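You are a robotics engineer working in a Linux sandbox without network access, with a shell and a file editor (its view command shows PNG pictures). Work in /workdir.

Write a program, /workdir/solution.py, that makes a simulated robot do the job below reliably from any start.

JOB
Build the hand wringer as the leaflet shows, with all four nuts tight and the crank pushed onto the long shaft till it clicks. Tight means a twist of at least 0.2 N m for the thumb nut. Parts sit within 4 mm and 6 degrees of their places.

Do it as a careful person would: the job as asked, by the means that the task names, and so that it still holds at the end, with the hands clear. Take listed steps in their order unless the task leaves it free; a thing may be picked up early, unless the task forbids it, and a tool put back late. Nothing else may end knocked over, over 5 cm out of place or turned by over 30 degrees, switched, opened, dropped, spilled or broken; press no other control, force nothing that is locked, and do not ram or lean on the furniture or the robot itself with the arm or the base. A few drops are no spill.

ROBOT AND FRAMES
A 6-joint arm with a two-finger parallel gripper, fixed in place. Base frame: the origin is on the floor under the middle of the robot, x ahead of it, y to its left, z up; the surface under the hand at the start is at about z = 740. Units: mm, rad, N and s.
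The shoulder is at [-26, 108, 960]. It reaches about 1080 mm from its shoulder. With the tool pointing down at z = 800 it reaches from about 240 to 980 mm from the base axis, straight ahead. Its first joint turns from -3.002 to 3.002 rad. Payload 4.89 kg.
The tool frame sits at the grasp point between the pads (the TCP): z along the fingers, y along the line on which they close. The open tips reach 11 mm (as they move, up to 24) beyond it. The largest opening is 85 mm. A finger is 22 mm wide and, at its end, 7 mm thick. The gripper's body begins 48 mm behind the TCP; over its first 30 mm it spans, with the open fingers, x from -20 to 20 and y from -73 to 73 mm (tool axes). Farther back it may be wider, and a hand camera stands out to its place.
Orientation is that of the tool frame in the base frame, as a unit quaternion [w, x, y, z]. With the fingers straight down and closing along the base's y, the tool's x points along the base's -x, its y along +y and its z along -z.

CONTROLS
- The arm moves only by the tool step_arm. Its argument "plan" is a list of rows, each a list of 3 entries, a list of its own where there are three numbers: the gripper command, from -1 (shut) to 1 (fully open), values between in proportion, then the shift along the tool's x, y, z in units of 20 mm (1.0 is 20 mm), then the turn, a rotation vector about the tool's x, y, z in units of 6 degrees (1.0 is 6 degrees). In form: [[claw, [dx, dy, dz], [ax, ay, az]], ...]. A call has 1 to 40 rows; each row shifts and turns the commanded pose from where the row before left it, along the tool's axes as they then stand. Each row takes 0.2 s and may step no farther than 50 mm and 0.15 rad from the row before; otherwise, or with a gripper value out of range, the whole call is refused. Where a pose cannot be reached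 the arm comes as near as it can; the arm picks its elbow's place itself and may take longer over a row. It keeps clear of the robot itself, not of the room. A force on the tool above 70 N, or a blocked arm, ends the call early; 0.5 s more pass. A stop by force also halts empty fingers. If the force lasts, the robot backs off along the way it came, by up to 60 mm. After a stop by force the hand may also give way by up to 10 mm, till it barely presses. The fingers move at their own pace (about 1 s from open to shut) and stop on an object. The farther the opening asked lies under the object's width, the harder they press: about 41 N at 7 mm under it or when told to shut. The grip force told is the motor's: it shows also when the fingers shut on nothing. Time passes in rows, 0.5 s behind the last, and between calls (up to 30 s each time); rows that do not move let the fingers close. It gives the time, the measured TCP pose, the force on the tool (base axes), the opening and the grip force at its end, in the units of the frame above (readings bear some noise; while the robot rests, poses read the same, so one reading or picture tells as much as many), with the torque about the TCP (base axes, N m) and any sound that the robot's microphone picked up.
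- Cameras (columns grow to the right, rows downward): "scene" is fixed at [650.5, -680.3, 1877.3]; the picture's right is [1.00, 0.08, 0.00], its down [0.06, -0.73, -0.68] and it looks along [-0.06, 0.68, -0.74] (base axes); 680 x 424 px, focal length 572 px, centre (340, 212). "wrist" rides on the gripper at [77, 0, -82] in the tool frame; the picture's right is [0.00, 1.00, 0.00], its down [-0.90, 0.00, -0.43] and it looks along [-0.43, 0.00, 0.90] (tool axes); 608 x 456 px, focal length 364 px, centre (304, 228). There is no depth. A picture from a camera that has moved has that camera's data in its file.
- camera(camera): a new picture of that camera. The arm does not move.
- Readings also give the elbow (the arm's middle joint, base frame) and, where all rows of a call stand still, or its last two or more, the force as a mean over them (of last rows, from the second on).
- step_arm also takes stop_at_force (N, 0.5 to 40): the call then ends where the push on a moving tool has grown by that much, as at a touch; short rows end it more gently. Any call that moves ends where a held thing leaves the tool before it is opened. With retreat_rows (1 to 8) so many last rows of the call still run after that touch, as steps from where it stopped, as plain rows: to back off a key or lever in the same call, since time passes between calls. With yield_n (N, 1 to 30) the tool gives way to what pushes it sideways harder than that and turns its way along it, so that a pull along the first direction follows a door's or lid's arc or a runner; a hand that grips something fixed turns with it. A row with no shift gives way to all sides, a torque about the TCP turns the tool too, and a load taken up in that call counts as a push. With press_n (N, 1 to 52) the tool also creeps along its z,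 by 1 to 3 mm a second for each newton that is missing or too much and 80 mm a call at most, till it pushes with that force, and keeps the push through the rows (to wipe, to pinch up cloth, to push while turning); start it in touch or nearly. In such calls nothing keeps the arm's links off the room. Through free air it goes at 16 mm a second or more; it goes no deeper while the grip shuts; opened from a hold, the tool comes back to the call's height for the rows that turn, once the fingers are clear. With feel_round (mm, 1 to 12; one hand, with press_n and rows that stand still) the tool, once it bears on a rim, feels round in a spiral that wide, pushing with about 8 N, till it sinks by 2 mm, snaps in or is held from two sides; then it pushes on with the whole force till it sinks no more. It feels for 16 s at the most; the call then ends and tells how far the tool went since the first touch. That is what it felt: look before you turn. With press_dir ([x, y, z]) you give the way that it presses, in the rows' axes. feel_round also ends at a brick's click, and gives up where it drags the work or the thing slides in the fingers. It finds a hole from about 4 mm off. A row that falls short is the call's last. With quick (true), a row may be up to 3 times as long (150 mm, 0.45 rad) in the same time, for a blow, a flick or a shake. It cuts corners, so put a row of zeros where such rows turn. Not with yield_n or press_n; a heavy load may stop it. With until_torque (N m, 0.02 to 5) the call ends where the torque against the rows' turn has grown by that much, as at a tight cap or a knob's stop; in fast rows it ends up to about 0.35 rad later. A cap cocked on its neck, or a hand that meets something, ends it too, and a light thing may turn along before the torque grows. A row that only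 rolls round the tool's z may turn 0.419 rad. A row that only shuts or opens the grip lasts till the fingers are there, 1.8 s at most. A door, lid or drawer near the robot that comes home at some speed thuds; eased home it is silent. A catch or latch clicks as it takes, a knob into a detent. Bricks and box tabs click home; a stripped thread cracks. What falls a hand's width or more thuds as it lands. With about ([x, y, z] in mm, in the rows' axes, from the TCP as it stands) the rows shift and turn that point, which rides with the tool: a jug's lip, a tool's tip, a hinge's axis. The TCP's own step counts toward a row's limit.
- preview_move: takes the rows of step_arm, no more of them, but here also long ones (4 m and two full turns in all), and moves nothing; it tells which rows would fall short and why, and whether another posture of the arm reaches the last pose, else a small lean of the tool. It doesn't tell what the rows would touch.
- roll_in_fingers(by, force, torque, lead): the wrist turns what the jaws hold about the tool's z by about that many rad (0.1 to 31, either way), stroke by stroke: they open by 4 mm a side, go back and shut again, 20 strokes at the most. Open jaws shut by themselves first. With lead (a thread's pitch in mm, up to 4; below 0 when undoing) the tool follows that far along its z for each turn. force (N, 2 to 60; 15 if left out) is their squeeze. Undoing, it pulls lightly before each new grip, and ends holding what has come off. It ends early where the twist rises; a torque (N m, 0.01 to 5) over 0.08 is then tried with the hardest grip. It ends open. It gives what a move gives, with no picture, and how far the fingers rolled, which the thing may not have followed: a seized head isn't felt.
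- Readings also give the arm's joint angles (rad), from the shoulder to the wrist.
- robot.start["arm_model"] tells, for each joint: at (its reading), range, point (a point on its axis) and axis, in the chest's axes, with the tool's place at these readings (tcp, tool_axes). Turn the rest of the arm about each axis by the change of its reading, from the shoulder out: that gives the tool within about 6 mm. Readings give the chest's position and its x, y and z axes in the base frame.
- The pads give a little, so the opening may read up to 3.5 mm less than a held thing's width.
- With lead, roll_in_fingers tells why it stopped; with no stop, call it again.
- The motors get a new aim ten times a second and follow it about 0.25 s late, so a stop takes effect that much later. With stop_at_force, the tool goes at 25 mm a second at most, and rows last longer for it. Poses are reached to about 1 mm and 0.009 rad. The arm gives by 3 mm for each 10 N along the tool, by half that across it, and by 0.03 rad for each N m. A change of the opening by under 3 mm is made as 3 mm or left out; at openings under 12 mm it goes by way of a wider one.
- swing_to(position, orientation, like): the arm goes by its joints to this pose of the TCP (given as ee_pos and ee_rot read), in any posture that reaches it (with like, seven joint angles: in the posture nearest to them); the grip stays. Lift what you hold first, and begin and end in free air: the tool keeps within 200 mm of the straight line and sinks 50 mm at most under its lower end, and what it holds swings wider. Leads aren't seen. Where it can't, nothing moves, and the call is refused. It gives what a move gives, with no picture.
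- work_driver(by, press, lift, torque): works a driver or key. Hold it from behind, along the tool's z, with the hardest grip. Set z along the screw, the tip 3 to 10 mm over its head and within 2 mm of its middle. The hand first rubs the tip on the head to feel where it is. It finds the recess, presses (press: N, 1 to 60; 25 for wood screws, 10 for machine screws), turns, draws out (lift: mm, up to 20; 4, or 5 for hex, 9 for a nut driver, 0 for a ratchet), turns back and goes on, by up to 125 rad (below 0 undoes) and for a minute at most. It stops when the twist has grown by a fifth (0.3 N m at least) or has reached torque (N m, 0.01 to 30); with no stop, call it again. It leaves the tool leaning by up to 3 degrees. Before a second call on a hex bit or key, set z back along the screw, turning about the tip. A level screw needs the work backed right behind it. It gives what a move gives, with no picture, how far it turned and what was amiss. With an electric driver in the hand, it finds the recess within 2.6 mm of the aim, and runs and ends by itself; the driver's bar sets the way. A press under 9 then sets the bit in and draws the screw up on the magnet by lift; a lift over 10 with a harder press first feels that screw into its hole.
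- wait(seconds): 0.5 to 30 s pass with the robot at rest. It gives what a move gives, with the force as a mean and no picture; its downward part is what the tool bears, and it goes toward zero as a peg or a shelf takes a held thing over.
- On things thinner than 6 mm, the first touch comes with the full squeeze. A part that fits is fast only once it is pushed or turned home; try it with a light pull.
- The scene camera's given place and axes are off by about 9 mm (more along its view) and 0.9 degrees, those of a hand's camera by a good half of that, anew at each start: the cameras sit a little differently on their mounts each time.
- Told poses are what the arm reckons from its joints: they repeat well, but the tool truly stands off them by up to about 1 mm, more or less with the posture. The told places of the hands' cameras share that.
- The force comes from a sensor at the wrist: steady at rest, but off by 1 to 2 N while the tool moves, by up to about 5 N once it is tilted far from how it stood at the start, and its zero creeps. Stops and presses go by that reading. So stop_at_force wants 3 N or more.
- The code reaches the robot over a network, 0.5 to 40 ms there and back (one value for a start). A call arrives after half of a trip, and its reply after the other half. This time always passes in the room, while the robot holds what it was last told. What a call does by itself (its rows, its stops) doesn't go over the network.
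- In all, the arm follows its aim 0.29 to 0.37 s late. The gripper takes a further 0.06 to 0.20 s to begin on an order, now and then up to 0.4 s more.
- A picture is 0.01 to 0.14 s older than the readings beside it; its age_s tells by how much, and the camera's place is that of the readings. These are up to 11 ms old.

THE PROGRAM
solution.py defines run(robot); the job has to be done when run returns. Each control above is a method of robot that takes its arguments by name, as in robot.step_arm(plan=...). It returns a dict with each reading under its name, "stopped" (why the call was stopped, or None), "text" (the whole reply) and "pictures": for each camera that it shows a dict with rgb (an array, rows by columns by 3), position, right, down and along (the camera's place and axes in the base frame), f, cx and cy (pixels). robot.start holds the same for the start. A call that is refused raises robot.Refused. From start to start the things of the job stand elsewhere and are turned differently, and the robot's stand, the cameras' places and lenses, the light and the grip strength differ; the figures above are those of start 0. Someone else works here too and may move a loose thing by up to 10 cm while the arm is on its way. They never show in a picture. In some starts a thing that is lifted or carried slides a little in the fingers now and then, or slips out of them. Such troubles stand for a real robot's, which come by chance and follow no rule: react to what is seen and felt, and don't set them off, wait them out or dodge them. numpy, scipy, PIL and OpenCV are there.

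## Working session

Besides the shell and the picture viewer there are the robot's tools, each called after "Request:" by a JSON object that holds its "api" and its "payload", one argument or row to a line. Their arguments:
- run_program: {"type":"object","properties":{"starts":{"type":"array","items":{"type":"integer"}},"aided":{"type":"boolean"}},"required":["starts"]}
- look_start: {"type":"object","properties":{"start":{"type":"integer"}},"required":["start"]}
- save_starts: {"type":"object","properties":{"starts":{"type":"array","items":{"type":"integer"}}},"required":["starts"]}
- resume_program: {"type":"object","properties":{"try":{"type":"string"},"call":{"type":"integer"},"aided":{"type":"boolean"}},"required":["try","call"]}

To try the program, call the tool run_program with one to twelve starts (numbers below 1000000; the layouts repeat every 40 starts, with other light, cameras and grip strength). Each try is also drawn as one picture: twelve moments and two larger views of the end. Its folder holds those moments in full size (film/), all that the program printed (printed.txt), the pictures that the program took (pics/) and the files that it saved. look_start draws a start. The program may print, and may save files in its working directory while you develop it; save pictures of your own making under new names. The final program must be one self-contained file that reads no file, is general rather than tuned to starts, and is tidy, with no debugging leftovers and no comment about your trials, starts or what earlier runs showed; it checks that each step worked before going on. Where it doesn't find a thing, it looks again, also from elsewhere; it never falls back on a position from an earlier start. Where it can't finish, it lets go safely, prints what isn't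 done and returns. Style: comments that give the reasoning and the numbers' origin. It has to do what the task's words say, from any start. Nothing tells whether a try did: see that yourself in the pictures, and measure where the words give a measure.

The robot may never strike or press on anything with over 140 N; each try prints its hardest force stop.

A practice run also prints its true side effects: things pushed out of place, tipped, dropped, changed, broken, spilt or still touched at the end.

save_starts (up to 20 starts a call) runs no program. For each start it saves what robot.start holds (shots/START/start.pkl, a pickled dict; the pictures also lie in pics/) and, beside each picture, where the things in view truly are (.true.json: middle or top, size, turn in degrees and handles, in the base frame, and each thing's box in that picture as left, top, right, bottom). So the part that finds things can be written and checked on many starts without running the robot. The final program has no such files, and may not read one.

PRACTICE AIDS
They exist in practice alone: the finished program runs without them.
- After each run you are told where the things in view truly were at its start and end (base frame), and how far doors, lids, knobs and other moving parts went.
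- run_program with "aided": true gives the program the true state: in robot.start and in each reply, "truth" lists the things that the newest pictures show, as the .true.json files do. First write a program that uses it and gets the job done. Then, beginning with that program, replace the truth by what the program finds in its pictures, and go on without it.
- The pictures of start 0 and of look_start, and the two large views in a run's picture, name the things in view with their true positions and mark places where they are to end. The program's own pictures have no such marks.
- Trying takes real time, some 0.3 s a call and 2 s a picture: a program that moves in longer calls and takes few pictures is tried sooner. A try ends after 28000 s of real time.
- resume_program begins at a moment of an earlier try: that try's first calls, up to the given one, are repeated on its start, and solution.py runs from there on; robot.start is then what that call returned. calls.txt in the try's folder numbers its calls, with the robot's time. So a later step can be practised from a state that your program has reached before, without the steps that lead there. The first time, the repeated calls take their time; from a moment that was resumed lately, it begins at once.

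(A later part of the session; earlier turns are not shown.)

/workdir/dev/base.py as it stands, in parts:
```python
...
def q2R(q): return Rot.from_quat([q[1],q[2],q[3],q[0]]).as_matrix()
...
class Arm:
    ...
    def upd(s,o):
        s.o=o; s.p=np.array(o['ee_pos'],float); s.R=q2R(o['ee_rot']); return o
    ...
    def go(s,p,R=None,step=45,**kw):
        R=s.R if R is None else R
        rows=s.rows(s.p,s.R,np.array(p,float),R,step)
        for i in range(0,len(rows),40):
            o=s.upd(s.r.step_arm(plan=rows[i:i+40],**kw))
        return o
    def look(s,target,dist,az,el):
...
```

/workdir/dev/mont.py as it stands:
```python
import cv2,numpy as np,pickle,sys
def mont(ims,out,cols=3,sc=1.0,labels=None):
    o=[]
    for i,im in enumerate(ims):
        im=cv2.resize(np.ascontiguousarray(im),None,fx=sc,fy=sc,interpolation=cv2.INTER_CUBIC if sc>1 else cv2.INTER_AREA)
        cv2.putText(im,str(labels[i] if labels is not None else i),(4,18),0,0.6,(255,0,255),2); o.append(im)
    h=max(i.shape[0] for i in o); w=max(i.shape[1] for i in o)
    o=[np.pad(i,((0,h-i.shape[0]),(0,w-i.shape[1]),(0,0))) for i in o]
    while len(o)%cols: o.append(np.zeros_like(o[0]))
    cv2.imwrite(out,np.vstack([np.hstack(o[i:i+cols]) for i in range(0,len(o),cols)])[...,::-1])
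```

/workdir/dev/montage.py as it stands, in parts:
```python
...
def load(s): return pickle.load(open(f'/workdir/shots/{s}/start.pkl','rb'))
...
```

View /workdir/view/a.png

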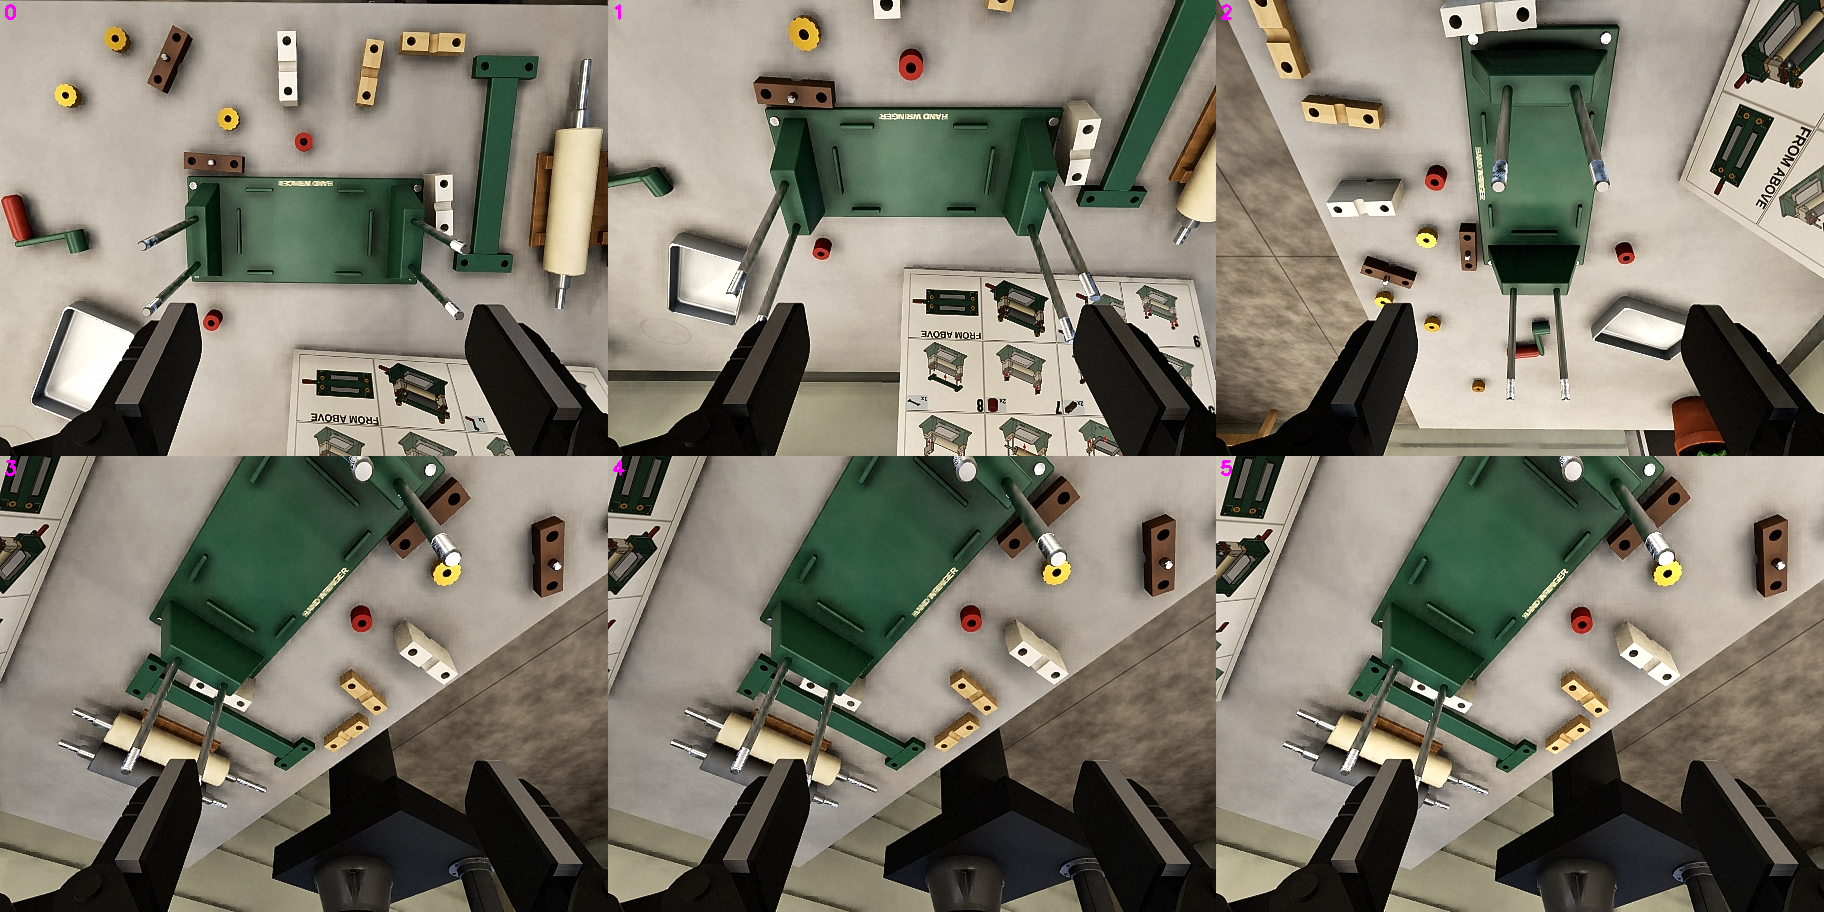

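View /workdir/view/b.png

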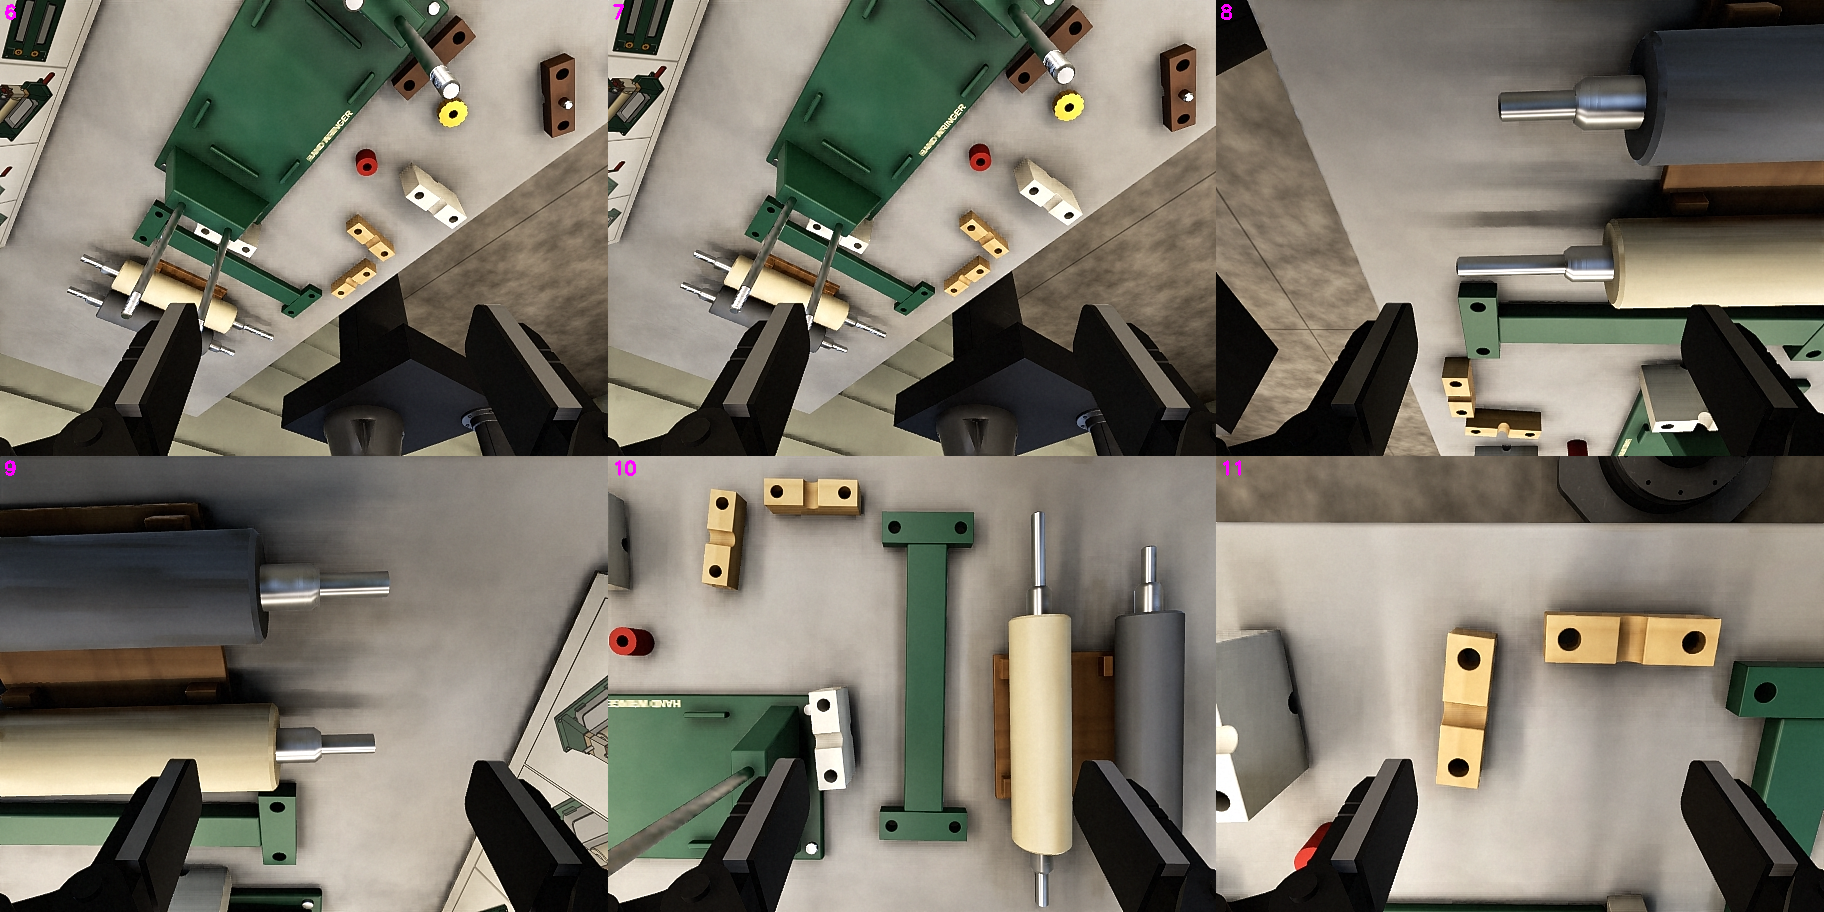

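View /workdir/view/c.png

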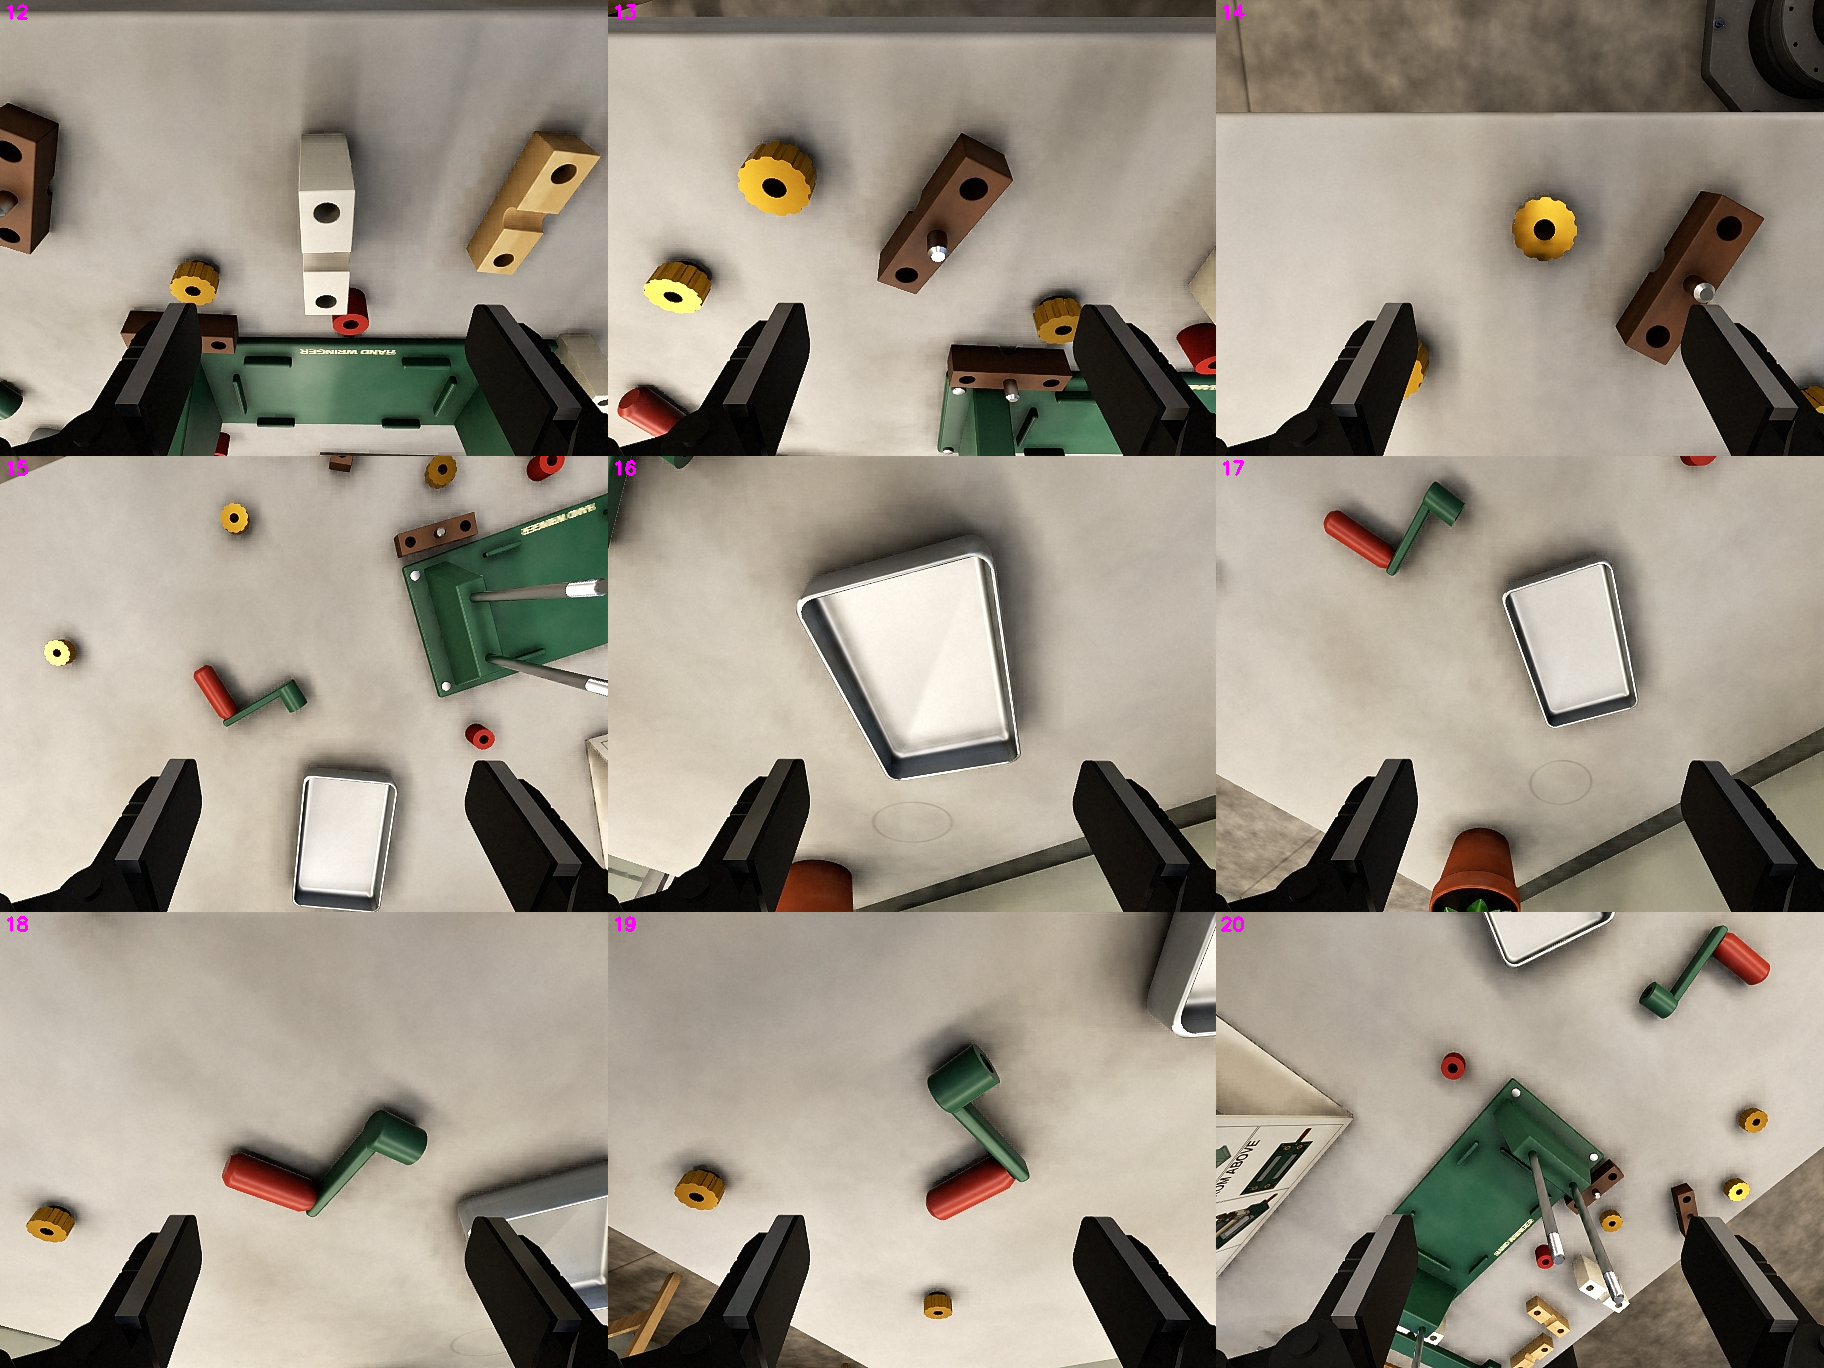

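```bash
cd /workdir; cat > dev/stat2.py <<'E'
import pickle,json,numpy as np
for s in range(40):
    d=pickle.load(open(f'shots/{s}/start.pkl','rb'))
    t=json.load(open(f'shots/{s}/pics/000_scene.true.json'))['things']
    am=d['arm_model']
    far=sorted([(int(np.hypot(x['centre'][0]-60,x['centre'][1])),x['name']) for x in t],reverse=True)
    print(s,am['point'][0],[f for f in far if f[0]>890], far[-1])
print(d['text'])
print(d.keys())
E
python3 dev/stat2.py; cat runs/005_start5/calls.txt | head -30
```

```text
0 [60.0, 0.0, 0.0] [(932, 'upper bearing block'), (922, 'middle bearing block'), (896, 'drip pan')] (479, 'middle bearing block')
1 [60.0, 0.0, 0.0] [] (384, 'thumb nut')
2 [60.0, 0.0, 0.0] [] (478, 'rubber buffer')
3 [60.0, 0.0, 0.0] [(1034, 'drip pan'), (954, 'thumb nut'), (895, 'middle bearing block')] (518, 'upper bearing block')
4 [60.0, 0.0, 0.0] [] (427, 'upper bearing block')
5 [60.0, 0.0, 0.0] [(976, 'thumb nut'), (962, 'drip pan')] (354, 'lower bearing block')
6 [60.0, 0.0, 0.0] [(960, 'drip pan')] (434, 'middle bearing block')
7 [60.0, 0.0, 0.0] [(929, 'drip pan')] (525, 'middle bearing block')
8 [60.0, 0.0, 0.0] [(1030, 'drip pan'), (937, 'rubber buffer'), (915, 'middle bearing block'), (910, 'middle bearing block')] (587, 'upper bearing block')
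9 [60.0, 0.0, 0.0] [(964, 'drip pan'), (914, 'rubber buffer')] (538, 'lower bearing block')
10 [60.0, 0.0, 0.0] [(1030, 'drip pan'), (922, 'thumb nut')] (578, 'thumb nut')
11 [60.0, 0.0, 0.0] [(926, 'rubber buffer')] (397, 'lower bearing block')
12 [60.0, 0.0, 0.0] [(1031, 'rubber buffer'), (950, 'upper bearing block')] (513, 'lower bearing block')
13 [60.0, 0.0, 0.0] [(1011, 'drip pan'), (1002, 'rubber buffer')] (625, 'middle bearing block')
14 [60.0, 0.0, 0.0] [(907, 'drip pan')] (446, 'lower bearing block')
15 [60.0, 0.0, 0.0] [(1020, 'drip pan'), (921, 'upper bearing block'), (897, 'pressure roller'), (891, 'thumb nut')] (587, 'rubber buffer')
16 [60.0, 0.0, 0.0] [(1000, 'upper bearing block'), (979, 'drip pan'), (968, 'thumb nut'), (895, 'middle bearing block')] (568, 'middle bearing block')
17 [60.0, 0.0, 0.0] [(943, 'drip pan'), (893, 'rubber buffer')] (505, 'rubber buffer')
18 [60.0, 0.0, 0.0] [(1012, 'drip pan'), (984, 'thumb nut'), (912, 'rubber buffer')] (607, 'lower bearing block')
19 [60.0, 0.0, 0.0] [] (475, 'lower bearing block')
20 [60.0, 0.0, 0.0] [(1003, 'drip pan'), (907, 'thumb nut'), (895, 'top bar'), (894, 'rubber buffer')] (639, 'middle bearing block')
21 [60.0, 0.0, 0.0] [(990, 'drip pan'), (959, 'rubber buffer'), (946, 'thumb nut'), (903, 'thumb nut')] (526, 'lower bearing block')
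22 [60.0, 0.0, 0.0] [(1006, 'drip pan'), (966, 'thumb nut')] (524, 'lower bearing block')
23 [60.0, 0.0, 0.0] [(970, 'drip pan')] (500, 'lower bearing block')
24 [60.0, 0.0, 0.0] [] (363, 'thumb nut')
25 [60.0, 0.0, 0.0] [(973, 'drip pan')] (506, 'upper bearing block')
26 [60.0, 0.0, 0.0] [(1060, 'drip pan'), (928, 'thumb nut'), (923, 'rubber buffer'), (921, 'thumb nut')] (583, 'lower bearing block')
27 [60.0, 0.0, 0.0] [(900, 'drip pan')] (530, 'rubber buffer')
28 [60.0, 0.0, 0.0] [(899, 'drip pan')] (432, 'lower bearing block')
29 [60.0, 0.0, 0.0] [(1032, 'drip pan'), (976, 'upper bearing block'), (901, 'thumb nut')] (611, 'lower bearing block')
30 [60.0, 0.0, 0.0] [(1014, 'drip pan'), (955, 'middle bearing block')] (622, 'rubber buffer')
31 [60.0, 0.0, 0.0] [(926, 'drip pan'), (909, 'thumb nut')] (515, 'lower bearing block')
32 [60.0, 0.0, 0.0] [(959, 'drip pan'), (905, 'rubber buffer')] (507, 'upper bearing block')
33 [60.0, 0.0, 0.0] [] (480, 'lower bearing block')
34 [60.0, 0.0, 0.0] [] (488, 'rubber buffer')
35 [60.0, 0.0, 0.0] [(944, 'drip pan')] (508, 'rubber buffer')
36 [60.0, 0.0, 0.0] [(1034, 'drip pan')] (584, 'upper bearing block')
37 [60.0, 0.0, 0.0] [(1055, 'drip pan'), (946, 'thumb nut'), (909, 'thumb nut')] (640, 'lower bearing block')
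38 [60.0, 0.0, 0.0] [] (465, 'upper bearing block')
39 [60.0, 0.0, 0.0] [(945, 'drip pan'), (910, 'rubber buffer'), (894, 'middle bearing block')] (524, 'middle bearing block')
clock: 0.0
ee_pos: [524.3, 170.4, 1161.7]
ee_rot: [0.0, 0.0, 1.0, 0.0]
contact_force: [0.0, 0.0, 0.0]
torque: [0.0, 0.0, 0.0]
grip_width: 85.2
finger_force: 0.1
joint angles: [0.079, -0.037, 0.0, 1.559, 1.522, 1.571, 0.079]
elbow: [44.0, 6.0, 1384.9]
chest position: [-0.1, -0.0, 960.1]
chest axes: [[1.0, 0.0, 0.0], [0.0, 1.0, 0.0], [0.0, 0.0, 1.0]]
dict_keys(['stopped', 'text', 'clock', 'ee_pos', 'ee_rot', 'contact_force', 'torque', 'grip_width', 'finger_force', 'joint angles', 'elbow', 'chest position', 'chest axes', 'pictures', 'arm_model'])
1 0.8 s step_arm
2 3.2 s step_arm
3 4.0 s step_arm
4 4.8 s step_arm
5 4.8 s camera
6 6.2 s step_arm
7 7.1 s step_arm
8 7.9 s step_arm
9 7.9 s camera
10 10.9 s step_arm
11 11.7 s step_arm
12 12.5 s step_arm
13 12.6 s camera
14 17.0 s step_arm
15 17.8 s step_arm
16 18.6 s step_arm
17 18.6 s camera
18 19.4 s step_arm
19 20.2 s step_arm
20 21.1 s step_arm
21 21.1 s camera
22 21.9 s step_arm
23 22.7 s step_arm
24 23.5 s step_arm
25 23.6 s camera
26 24.4 s step_arm
27 25.2 s step_arm
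28 26.0 s step_arm
29 26.0 s camera
30 26.8 s step_arm
```

```bash
cd /workdir; cat >> dev/base.py <<'E'
def ik(p,R):
    z=R[:,2]; W=np.array(p)-242*z-[60,0,960]
    rho=np.hypot(W[0],W[1]); q0=np.arctan2(W[1],W[0])-np.arcsin(134/rho)
    e=np.array([np.cos(q0),np.sin(q0),0]); a=np.array([-e[1],e[0],0])
    u=np.cross(z,a); u/=np.linalg.norm(u)
    W1=W-100*u; r,h=W1@e,W1[2]
    c=(r*r+h*h-425**2-392**2)/(2*425*392)
    if abs(c)>1: return None
    q3=np.arccos(c); q1=np.arctan2(r,h)-np.arctan2(392*np.sin(q3),425+392*c)
    q4=q1+q3+np.pi/2-np.arctan2(u@e,u[2])
    return np.array([q0,q1,q3,q4,np.arccos(z@a),np.arctan2(R[:,0]@np.cross(u,z),-R[:,0]@u)])
def fk(q):
    q0,q1,q3,q4,q5,q6=q
    e=np.array([np.cos(q0),np.sin(q0),0]); a=np.array([-e[1],e[0],0]); k=np.array([0,0,1.])
    d=lambda t: np.sin(t)*e+np.cos(t)*k
    u=d(q1+q3-q4+np.pi/2)
    z=np.cos(q5)*a+np.sin(q5)*np.cross(a,u)
    x=-np.cos(q6)*u+np.sin(q6)*np.cross(u,z)
    return np.array([60,0,960])+425*d(q1)+392*d(q1+q3)+134*a+100*u+242*z,np.stack([x,np.cross(z,x),z],1)
def path_rows(g,p0,R0,p,R,step=45,ast=0.14):
    qa,qb=ik(p0,R0),ik(p,R)
    n=max(1,int(np.ceil(np.linalg.norm(p-p0)/step)))
    while True:
        Rs=[R0]+[fk(qa+(qb-qa)*i/n)[1] for i in range(1,n)]+[R]
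        rv=[Rot.from_matrix(Rs[i].T@Rs[i+1]).as_rotvec() for i in range(n)]
        if max(np.linalg.norm(r) for r in rv)<ast: break
        n+=1
    return [[g,list(Rs[i].T@(p-p0)/n/20),list(rv[i]/np.radians(6))] for i in range(n)]
Arm.rows=lambda s,p0,R0,p,R,step=45: path_rows(s.g,p0,R0,p,R,step)
E
python3 - <<'E'
import sys; sys.path.insert(0,'/workdir/dev')
from base import *
for s in range(6):
    d=pickle.load(open(f'/workdir/shots/{s}/start.pkl','rb'))
    q=ik(d['ee_pos'],q2R(d['ee_rot'])); print(np.round(q,3),d['joint angles'],np.round(fk(q)[0]-d['ee_pos'],3))
print(ik([775.1, -300.5, 1032.1],q2R([0.17, 0.0, 0.985, 0.003])))
E
cat dev/base.py > solution.py; cat >> solution.py <<'E'
def run(robot):
    a=Arm(robot)
    def rep(tag,o):
        a.upd(o); c=robot.camera(camera='wrist')['pictures']['wrist'] if tag.startswith('*') else None
        print(tag,o['clock'],o['ee_pos'],o['ee_rot'],o['contact_force'],o['grip_width'],o['stopped'], '' if c is None else (c['position'],c['right'],c['down']))
    Z=[1,[0,0,0],[0,0,0]]
    rep('start',robot.start)
    for i in range(3): rep('zero',robot.step_arm(plan=[Z]))
    for i in range(3): rep('x+100',robot.step_arm(plan=[[1,[0,1,0],[0,0,0]]]*5)); rep('  wait',robot.wait(seconds=1));rep('  zero',robot.step_arm(plan=[Z]))
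    for i in range(4): rep('x+0.5',robot.step_arm(plan=[[1,[0,0.025,0],[0,0,0]]]))
    for i in range(6): rep('x-0.5',robot.step_arm(plan=[[1,[0,-0.025,0],[0,0,0]]]))
    for i in range(3): rep('x-100',robot.step_arm(plan=[[1,[0,-2.5,0],[0,0,0]]]*2+[Z]*2))
    for i in range(4): rep('rz+.005',robot.step_arm(plan=[[1,[0,0,0],[0,0,0.005/np.radians(6)]]]))
    for i in range(4): rep('rx+.005',robot.step_arm(plan=[[1,[0,0,0],[0.005/np.radians(6),0,0]]]))
    rep('*cam',robot.step_arm(plan=[Z]))
    for g in (0.5,0,-0.3,-0.5,-0.8,-1): rep(f'*g{g}',robot.step_arm(plan=[[g,[0,0,0],[0,0,0]]]))
    o=robot.camera(camera='scene'); print(o.keys(), o['text'])
    print(robot.preview_move(plan=[[1,[-40,0,0],[0,0,0]]])['text'])
    print(a.o['text'])
E
```

```text
[0.671 0.033 1.462 1.495 1.569 0.671] [0.672, 0.033, 0.0, 1.461, 1.494, 1.569, 0.67] [ 0. -0.  0.]
[-1.169  0.027  1.559  1.589  1.57  -1.169] [-1.169, 0.028, 0.0, 1.559, 1.588, 1.571, -1.168] [ 0. -0.  0.]
[ 0.465 -0.158  1.742  1.584  1.571  0.465] [0.464, -0.159, 0.0, 1.742, 1.585, 1.571, 0.464] [ 0.  0. -0.]
[-0.08  -0.01   1.735  1.725  1.571 -0.08 ] [-0.08, -0.01, 0.0, 1.737, 1.726, 1.571, -0.08] [0. 0. 0.]
[-1.46  -0.148  1.826  1.678  1.571 -1.458] [-1.461, -0.148, 0.0, 1.826, 1.677, 1.571, -1.459] [0. 0. 0.]
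[-0.427 -0.021  1.614  1.593  1.571 -0.427] [-0.426, -0.021, 0.0, 1.614, 1.593, 1.573, -0.426] [0. 0. 0.]
[-0.63646713  0.52428717  1.29127843  2.09078512  1.36537467 -0.60792079]
```

Request:
{"api": "run_program", "payload": {
  "starts": [5]
}}

```text
start 5: the program ran to its end; ended at 41 s after 49 calls; force stops 0; side effects: none; picture: runs/006_start5/film.png
truly, at the start (base frame, mm): lower bearing block middle [342.0, -325.0, 749.0], turned -97.0 degrees; middle bearing block middle [495.0, -237.0, 762.0], turned -85.0 degrees; upper bearing block middle [329.0, -563.0, 754.0], turned -118.0 degrees; rubber buffer middle [657.0, -522.0, 750.0], turned 156.0 degrees; lower bearing block middle [308.0, -254.0, 749.0], turned 179.0 degrees; middle bearing block middle [343.0, -421.0, 762.0], turned 92.0 degrees; upper bearing block middle [448.0, -513.0, 754.0], turned -4.0 degrees; rubber buffer middle [422.0, -402.0, 750.0], turned -1.0 degrees; drive roller middle [477.0, -78.0, 768.0], turned -88.0 degrees; pressure roller middle [488.0, 3.0, 768.0], turned -88.0 degrees; top bar middle [453.0, -165.0, 746.0], turned -1.0 degrees; drip pan middle [724.0, -697.0, 753.0], turned -24.0 degrees; thumb nut middle [396.0, -494.0, 748.0], turned 146.0 degrees; thumb nut middle [307.0, -623.0, 748.0], turned 103.0 degrees; thumb nut middle [371.0, -688.0, 748.0], turned 94.0 degrees; thumb nut middle [429.0, -904.0, 748.0], turned -126.0 degrees
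truly, at the end (base frame, mm): lower bearing block middle [342.0, -325.0, 749.0], turned -97.0 degrees; middle bearing block middle [495.0, -237.0, 762.0], turned -85.0 degrees; upper bearing block middle [329.0, -563.0, 754.0], turned -118.0 degrees; rubber buffer middle [657.0, -522.0, 750.0], turned 156.0 degrees; lower bearing block middle [308.0, -254.0, 749.0], turned 179.0 degrees; middle bearing block middle [343.0, -421.0, 762.0], turned 92.0 degrees; upper bearing block middle [448.0, -513.0, 754.0], turned -4.0 degrees; rubber buffer middle [422.0, -402.0, 750.0], turned -1.0 degrees; drive roller middle [477.0, -78.0, 768.0], turned -88.0 degrees; pressure roller middle [488.0, 3.0, 768.0], turned -88.0 degrees; top bar middle [453.0, -165.0, 746.0], turned -1.0 degrees; drip pan middle [724.0, -697.0, 753.0], turned -24.0 degrees; thumb nut middle [396.0, -494.0, 748.0], turned 146.0 degrees; thumb nut middle [307.0, -623.0, 748.0], turned 103.0 degrees; thumb nut middle [371.0, -688.0, 748.0], turned 94.0 degrees; thumb nut middle [429.0, -904.0, 748.0], turned -126.0 degrees
.2, 0.2] 85.2 None 
rz+.005 29.9 [555.2, -79.1, 1133.6] [0.0, 0.009, 1.0, 0.0] [-0.4, 0.0, 0.1] 85.2 None 
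rx+.005 30.7 [555.2, -79.1, 1133.6] [0.0, 0.009, 1.0, -0.001] [-0.2, -0.2, -0.1] 85.2 None 
rx+.005 31.5 [555.1, -79.0, 1133.6] [0.0, 0.01, 1.0, -0.007] [0.1, -0.1, 0.2] 85.2 None 
rx+.005 32.3 [555.2, -78.9, 1133.6] [0.0, 0.009, 1.0, -0.007] [-0.1, 0.0, -0.3] 85.2 None 
rx+.005 33.1 [555.3, -78.7, 1133.6] [0.001, 0.009, 1.0, -0.012] [0.2, -0.2, 0.2] 85.2 None 
*cam 33.9 [555.2, -78.8, 1133.6] [0.001, 0.009, 1.0, -0.013] [0.3, -0.4, 0.1] 85.2 None (array([ 478.1,  -75.2, 1214.9]), array([ 0.0179,  0.9995, -0.0267]), array([ 0.9023, -0.0047,  0.4311]))
*g0.5 35.2 [555.2, -78.8, 1133.6] [0.001, 0.01, 1.0, -0.013] [0.1, -0.3, 0.0] 64.4 None (array([ 478.1,  -75.2, 1214.9]), array([ 0.018 ,  0.9995, -0.0267]), array([ 0.9023, -0.0047,  0.4311]))
*g0 36.4 [555.2, -78.8, 1133.6] [0.001, 0.009, 1.0, -0.013] [0.1, -0.2, -0.1] 42.4 None (array([ 478.1,  -75.2, 1214.9]), array([ 0.0179,  0.9995, -0.0267]), array([ 0.9023, -0.0047,  0.4311]))
*g-0.3 37.6 [555.2, -78.8, 1133.6] [0.001, 0.009, 1.0, -0.013] [0.5, -0.3, -0.1] 30.4 None (array([ 478.1,  -75.2, 1214.9]), array([ 0.0179,  0.9995, -0.0267]), array([ 0.9023, -0.0047,  0.4312]))
*g-0.5 38.7 [555.2, -78.8, 1133.6] [0.001, 0.009, 1.0, -0.013] [0.1, -0.1, 0.1] 21.2 None (array([ 478.1,  -75.2, 1214.9]), array([ 0.0179,  0.9995, -0.0267]), array([ 0.9023, -0.0047,  0.4311]))
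*g-0.8 39.9 [555.2, -78.8, 1133.6] [0.001, 0.009, 1.0, -0.013] [-0.1, -0.3, 0.1] 8.5 None (array([ 478.1,  -75.2, 1214.9]), array([ 0.018 ,  0.9995, -0.0267]), array([ 0.9023, -0.0047,  0.4311]))
*g-1 41.2 [555.2, -78.8, 1133.6] [0.001, 0.01, 1.0, -0.013] [0.4, 0.1, 0.1] 0.0 None (array([ 478.1,  -75.2, 1214.9]), array([ 0.0179,  0.9995, -0.0267]), array([ 0.9023, -0.0047,  0.4311]))
dict_keys(['stopped', 'text', 'taken', 'pictures']) taken
would fall short: row 1 (row 1: joint 3 at its end (1 is at the shoulder); short by 482.0 mm and 0.0 rad; no clear posture reaches the last pose from here)
clock: 41.2
ee_pos: [555.2, -78.8, 1133.6]
ee_rot: [0.001, 0.01, 1.0, -0.013]
contact_force: [0.4, 0.1, 0.1]
mean force: [0.23, -0.28, 0.07]
torque: [-0.01, 0.05, -0.05]
grip_width: 0.0
finger_force: 35.4
joint angles: [-0.417, -0.023, 0.0, 1.62, 1.607, 1.593, -0.4]
elbow: [53.9, 10.2, 1385.0]
joints allow a turn about the tool's z of: [3.316, -2.618]
chest position: [-0.1, 0.1, 960.0]
chest axes: [[1.0, 0.0, 0.0], [0.0, 1.0, 0.0], [0.0, 0.0, 1.0]]
```

```bash
cd /workdir; head -34 runs/006_start5/printed.txt; python3 - <<'E'
import sys,glob; sys.path.insert(0,'/workdir/dev')
from mont import *
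fs=sorted(glob.glob('/workdir/runs/006_start5/pics/*wrist.png'))[-6:]
mont([cv2.imread(f)[...,::-1] for f in fs],'/workdir/view/a.png',3,0.7)
E
```

```text
start 0.0 [555.1, -78.2, 1134.3] [0.0, 0.0, 1.0, 0.0] [0.0, 0.0, 0.0] 85.2 None 
zero 0.8 [555.1, -78.2, 1134.3] [0.0, 0.0, 1.0, -0.001] [-0.2, 0.1, 0.0] 85.2 None 
zero 1.6 [555.1, -78.2, 1134.3] [0.0, 0.0, 1.0, 0.0] [0.1, -0.2, 0.1] 85.2 None 
zero 2.5 [555.1, -78.2, 1134.3] [0.0, 0.0, 1.0, 0.0] [0.0, -0.1, 0.3] 85.2 None 
x+100 4.1 [555.0, 21.7, 1133.7] [0.0, 0.0, 1.0, -0.002] [-0.2, -0.5, 0.7] 85.2 None 
  wait 5.6 [555.0, 21.3, 1133.7] [0.0, 0.0, 1.0, -0.001] [-0.3, -0.7, 0.4] 85.2 None 
  zero 6.4 [555.0, 21.3, 1133.7] [0.0, 0.0, 1.0, -0.001] [-0.3, -0.7, 0.4] 85.2 None 
x+100 8.0 [554.9, 122.6, 1133.8] [0.0, 0.0, 1.0, -0.002] [-0.7, 0.4, 0.5] 85.2 None 
  wait 9.5 [554.9, 122.2, 1133.9] [0.0, 0.0, 1.0, -0.001] [-0.7, 0.1, 0.3] 85.2 None 
  zero 10.3 [554.9, 122.2, 1133.9] [0.0, 0.0, 1.0, -0.001] [-0.4, 0.2, 0.2] 85.2 None 
x+100 11.9 [554.9, 221.9, 1133.5] [0.0, 0.0, 1.0, -0.002] [0.0, -0.6, -0.1] 85.2 None 
  wait 13.5 [555.0, 221.8, 1133.8] [0.0, 0.0, 1.0, -0.001] [0.0, -0.4, -0.1] 85.2 None 
  zero 14.3 [555.0, 221.8, 1133.8] [0.0, 0.0, 1.0, -0.001] [-0.1, -0.4, 0.3] 85.2 None 
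x+0.5 15.1 [555.0, 221.8, 1133.8] [0.0, 0.0, 1.0, -0.001] [0.4, -0.7, 0.5] 85.2 None 
x+0.5 15.9 [555.6, 222.6, 1133.6] [0.0, 0.0, 1.0, -0.001] [0.0, -0.6, 0.4] 85.2 None 
x+0.5 16.7 [555.3, 223.4, 1133.7] [0.0, 0.0, 1.0, -0.001] [-0.3, -0.2, 0.4] 85.2 None 
x+0.5 17.5 [555.9, 223.8, 1133.5] [0.0, 0.0, 1.0, -0.001] [-0.1, 0.0, 0.5] 85.2 None 
x-0.5 18.3 [555.2, 223.3, 1133.9] [0.0, 0.0, 1.0, 0.0] [-0.4, 0.3, -0.3] 85.2 None 
x-0.5 19.1 [555.2, 223.3, 1133.8] [0.0, 0.0, 1.0, -0.001] [-0.4, 0.3, 0.0] 85.2 None 
x-0.5 19.9 [555.9, 222.8, 1133.7] [0.0, 0.0, 1.0, 0.0] [-0.7, -0.1, -0.1] 85.2 None 
x-0.5 20.8 [555.3, 221.9, 1133.8] [0.0, 0.0, 1.0, 0.0] [-0.2, -0.1, 0.1] 85.2 None 
x-0.5 21.6 [555.3, 221.9, 1133.7] [0.0, 0.0, 1.0, -0.001] [-0.2, 0.1, -0.2] 85.2 None 
x-0.5 22.4 [555.0, 220.7, 1133.9] [0.0, 0.0, 1.0, 0.0] [-0.6, -0.3, 0.4] 85.2 None 
x-100 23.8 [554.9, 120.9, 1133.7] [0.0, 0.001, 1.0, 0.0] [0.3, -0.2, 0.2] 85.2 None 
x-100 25.2 [554.9, 20.8, 1133.6] [0.0, 0.0, 1.0, 0.0] [-1.1, 0.5, 0.5] 85.2 None 
x-100 26.6 [555.2, -79.2, 1133.5] [0.0, 0.0, 1.0, 0.0] [-0.4, 0.1, 0.4] 85.2 None 
rz+.005 27.4 [555.2, -79.1, 1133.6] [0.0, 0.0, 1.0, -0.001] [-0.1, 0.2, 0.4] 85.2 None 
rz+.005 28.2 [555.2, -79.1, 1133.6] [0.0, 0.004, 1.0, -0.001] [-0.4, 0.0, -0.2] 85.2 None 
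rz+.005 29.1 [555.2, -79.1, 1133.6] [0.0, 0.009, 1.0, -0.001] [-0.1, 0.2, 0.2] 85.2 None 
rz+.005 29.9 [555.2, -79.1, 1133.6] [0.0, 0.009, 1.0, 0.0] [-0.4, 0.0, 0.1] 85.2 None 
rx+.005 30.7 [555.2, -79.1, 1133.6] [0.0, 0.009, 1.0, -0.001] [-0.2, -0.2, -0.1] 85.2 None 
rx+.005 31.5 [555.1, -79.0, 1133.6] [0.0, 0.01, 1.0, -0.007] [0.1, -0.1, 0.2] 85.2 None 
rx+.005 32.3 [555.2, -78.9, 1133.6] [0.0, 0.009, 1.0, -0.007] [-0.1, 0.0, -0.3] 85.2 None 
rx+.005 33.1 [555.3, -78.7, 1133.6] [0.001, 0.009, 1.0, -0.012] [0.2, -0.2, 0.2] 85.2 None 
```

View /workdir/view/a.png

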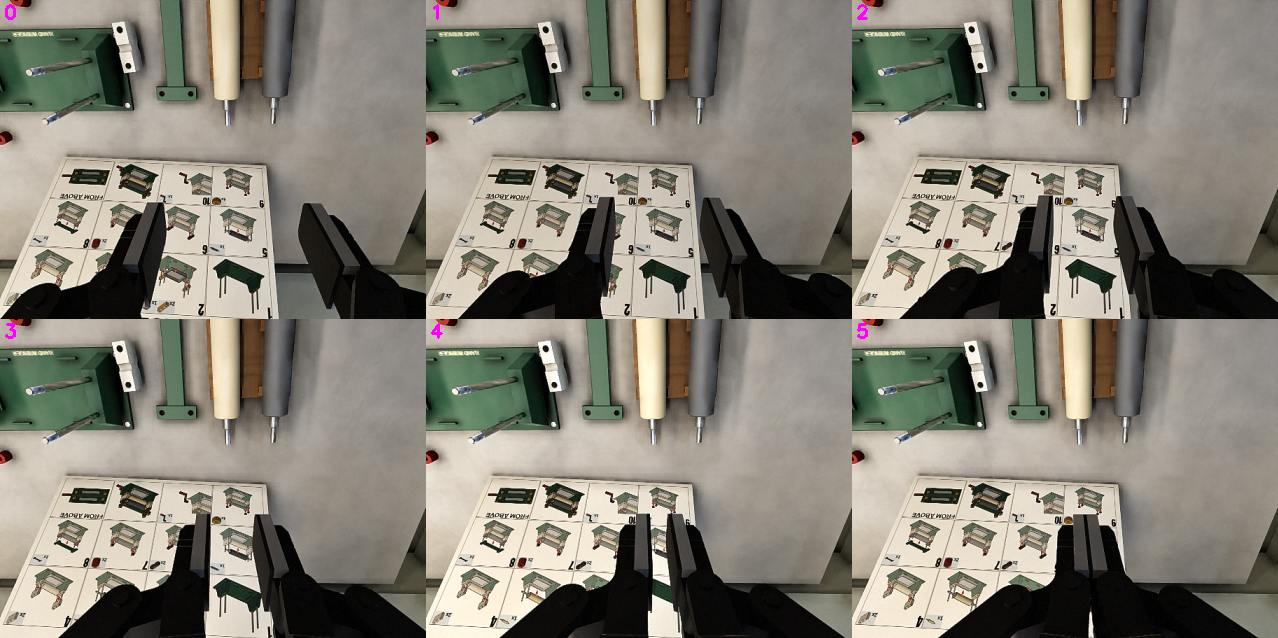

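```bash
cd /workdir; cat dev/base.py > solution.py; cat >> solution.py <<'E'
def run(robot):
    a=Arm(robot)
    a.go([555,-78,1150])
    S=[]
    def shot(t,d,az,el,g=1):
        p,R=a.look(t,d,np.radians(az),np.radians(el))
        if ik(p,R) is None: print('unreach',t); return
        if a.p[2]<1000: a.go([a.p[0],a.p[1],1030])
        a.g=g
        a.go([p[0],p[1],max(p[2],1030)],R)
        if p[2]<1030: a.go(p,R)
        o=a.upd(robot.wait(seconds=0.5))
        c=robot.camera(camera='wrist')
        print(len(S),t,np.round(p),np.round(a.p-p),o['stopped'])
        c['pictures']['wrist'].update(ee_pos=o['ee_pos'],ee_rot=o['ee_rot'])
        S.append(c['pictures']['wrist'])
    for az in (0,-60,-120,-170,60): shot([450,-420,740],420,az,75)   #0-4
    shot([480,-390,740],400,0,95) #5
    shot([530,-390,860],300,0,35)  #6
    shot([530,-390,860],330,-90,35)
    shot([530,-390,860],330,90,35)
    shot([530,-500,950],150,0,65)  #9
    shot([530,-500,950],150,-90,40)  #10
    shot([530,-500,950],150,90,40)  #11
    shot([530,-270,950],150,0,65)  #12
    shot([530,-270,950],150,-90,40) #13
    shot([480,-40,768],330,0,80)   #14 rollers
    shot([480,-60,768],300,-90,70)   #15 rollers
    shot([370,-78,768],180,0,30)   #16 roller end
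    shot([520,-720,754],170,-50,70)  # crank 17
    shot([520,-720,754],170,-140,60)  # crank
    shot([520,-720,754],170,20,60)  # crank
    shot([520,-720,754],190,-170,35)  # crank 20
    shot([724,-697,754],260,-40,60)  # pan
    shot([724,-697,754],260,-100,60)  # pan
    shot([329,-563,754],190,-28,35)  # upper
    a.go(a.p+[0,0,100])
    pickle.dump(S,open('S.pkl','wb'))
E
```

```text
(no output)
```

Request:
{"api": "run_program", "payload": {
  "starts": [5]
}}

```text
start 5: the program crashed; ended at 90 s after 67 calls; force stops 0; side effects: none; picture: runs/007_start5/film.png
truly, at the start (base frame, mm): lower bearing block middle [342.0, -325.0, 749.0], turned -97.0 degrees; middle bearing block middle [495.0, -237.0, 762.0], turned -85.0 degrees; upper bearing block middle [329.0, -563.0, 754.0], turned -118.0 degrees; rubber buffer middle [657.0, -522.0, 750.0], turned 156.0 degrees; lower bearing block middle [308.0, -254.0, 749.0], turned 179.0 degrees; middle bearing block middle [343.0, -421.0, 762.0], turned 92.0 degrees; upper bearing block middle [448.0, -513.0, 754.0], turned -4.0 degrees; rubber buffer middle [422.0, -402.0, 750.0], turned -1.0 degrees; drive roller middle [477.0, -78.0, 768.0], turned -88.0 degrees; pressure roller middle [488.0, 3.0, 768.0], turned -88.0 degrees; top bar middle [453.0, -165.0, 746.0], turned -1.0 degrees; drip pan middle [724.0, -697.0, 753.0], turned -24.0 degrees; thumb nut middle [396.0, -494.0, 748.0], turned 146.0 degrees; thumb nut middle [307.0, -623.0, 748.0], turned 103.0 degrees; thumb nut middle [371.0, -688.0, 748.0], turned 94.0 degrees; thumb nut middle [429.0, -904.0, 748.0], turned -126.0 degrees
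truly, at the end (base frame, mm): lower bearing block middle [342.0, -325.0, 749.0], turned -97.0 degrees; middle bearing block middle [495.0, -237.0, 762.0], turned -85.0 degrees; upper bearing block middle [329.0, -563.0, 754.0], turned -118.0 degrees; rubber buffer middle [657.0, -522.0, 750.0], turned 156.0 degrees; lower bearing block middle [308.0, -254.0, 749.0], turned 179.0 degrees; middle bearing block middle [343.0, -421.0, 762.0], turned 92.0 degrees; upper bearing block middle [448.0, -513.0, 754.0], turned -4.0 degrees; rubber buffer middle [422.0, -402.0, 750.0], turned -1.0 degrees; drive roller middle [477.0, -78.0, 768.0], turned -88.0 degrees; pressure roller middle [488.0, 3.0, 768.0], turned -88.0 degrees; top bar middle [453.0, -165.0, 746.0], turned -1.0 degrees; drip pan middle [724.0, -697.0, 753.0], turned -24.0 degrees; thumb nut middle [396.0, -494.0, 748.0], turned 146.0 degrees; thumb nut middle [307.0, -623.0, 748.0], turned 103.0 degrees; thumb nut middle [371.0, -688.0, 748.0], turned 94.0 degrees; thumb nut middle [429.0, -904.0, 748.0], turned -126.0 degrees
0 [450, -420, 740] [ 402. -420. 1051.] [ 0.  1. -1.] None
1 [450, -420, 740] [ 426. -378. 1051.] [ 0. -1.  0.] None
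2 [450, -420, 740] [ 474. -378. 1051.] [-1. -1.  0.] None
3 [450, -420, 740] [ 497. -412. 1051.] [ 0.  0. -1.] None
4 [450, -420, 740] [ 426. -462. 1051.] [ 0. -0.  1.] None
5 [480, -390, 740] [ 540. -390. 1029.] [-0.  0.  0.] None
6 [530, -390, 860] [ 392. -390.  999.] [-0. -0. -0.] None
7 [530, -390, 860] [ 530. -227. 1016.] [ 0. -0.  1.] None
8 [530, -390, 860] [ 530. -553. 1016.] [ 1. -1.  0.] None
9 [530, -500, 950] [ 543. -500. 1003.] [-0.  0.  0.] None
10 [530, -500, 950] [ 530. -489. 1004.] [-0. -0. -0.] None
11 [530, -500, 950] [ 530. -511. 1004.] [0. 0. 0.] None
12 [530, -270, 950] [ 543. -270. 1003.] [ 0.  0. -0.] None
13 [530, -270, 950] [ 530. -259. 1004.] [-1.  0.  0.] None
14 [480, -40, 768] [475. -40. 993.] [-0.  0. -0.] None
15 [480, -60, 768] [480. -26. 961.] [-0. -0.  0.] None
16 [370, -78, 768] [324. -78. 834.] [  0.  -1. 174.] None
Traceback (most recent call last):
  File "solution.py", line 99, in run
    shot([520,-720,754],170,-50,70)  # crank 17
    ~~~~^^^^^^^^^^^^^^^^^^^^^^^^^^^
  File "solution.py", line 79, in shot
    a.go([p[0],p[1],max(p[2],1030)],R)
    ~~~~^^^^^^^^^^^^^^^^^^^^^^^^^^^^^^
  File "solution.py", line 29, in go
    rows=s.rows(s.p,s.R,np.array(p,float),R,step)
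  File "solution.py", line 69, in <lambda>
    Arm.rows=lambda s,p0,R0,p,R,step=45: path_rows(s.g,p0,R0,p,R,step)
                                         ~~~~~~~~~^^^^^^^^^^^^^^^^^^^^
  File "solution.py", line 64, in path_rows
    Rs=[R0]+[fk(qa+(qb-qa)*i/n)[1] for i in range(1,n)]+[R]
                    ~~^~~
TypeError: unsupported operand type(s) for -: 'NoneType' and 'float'
```

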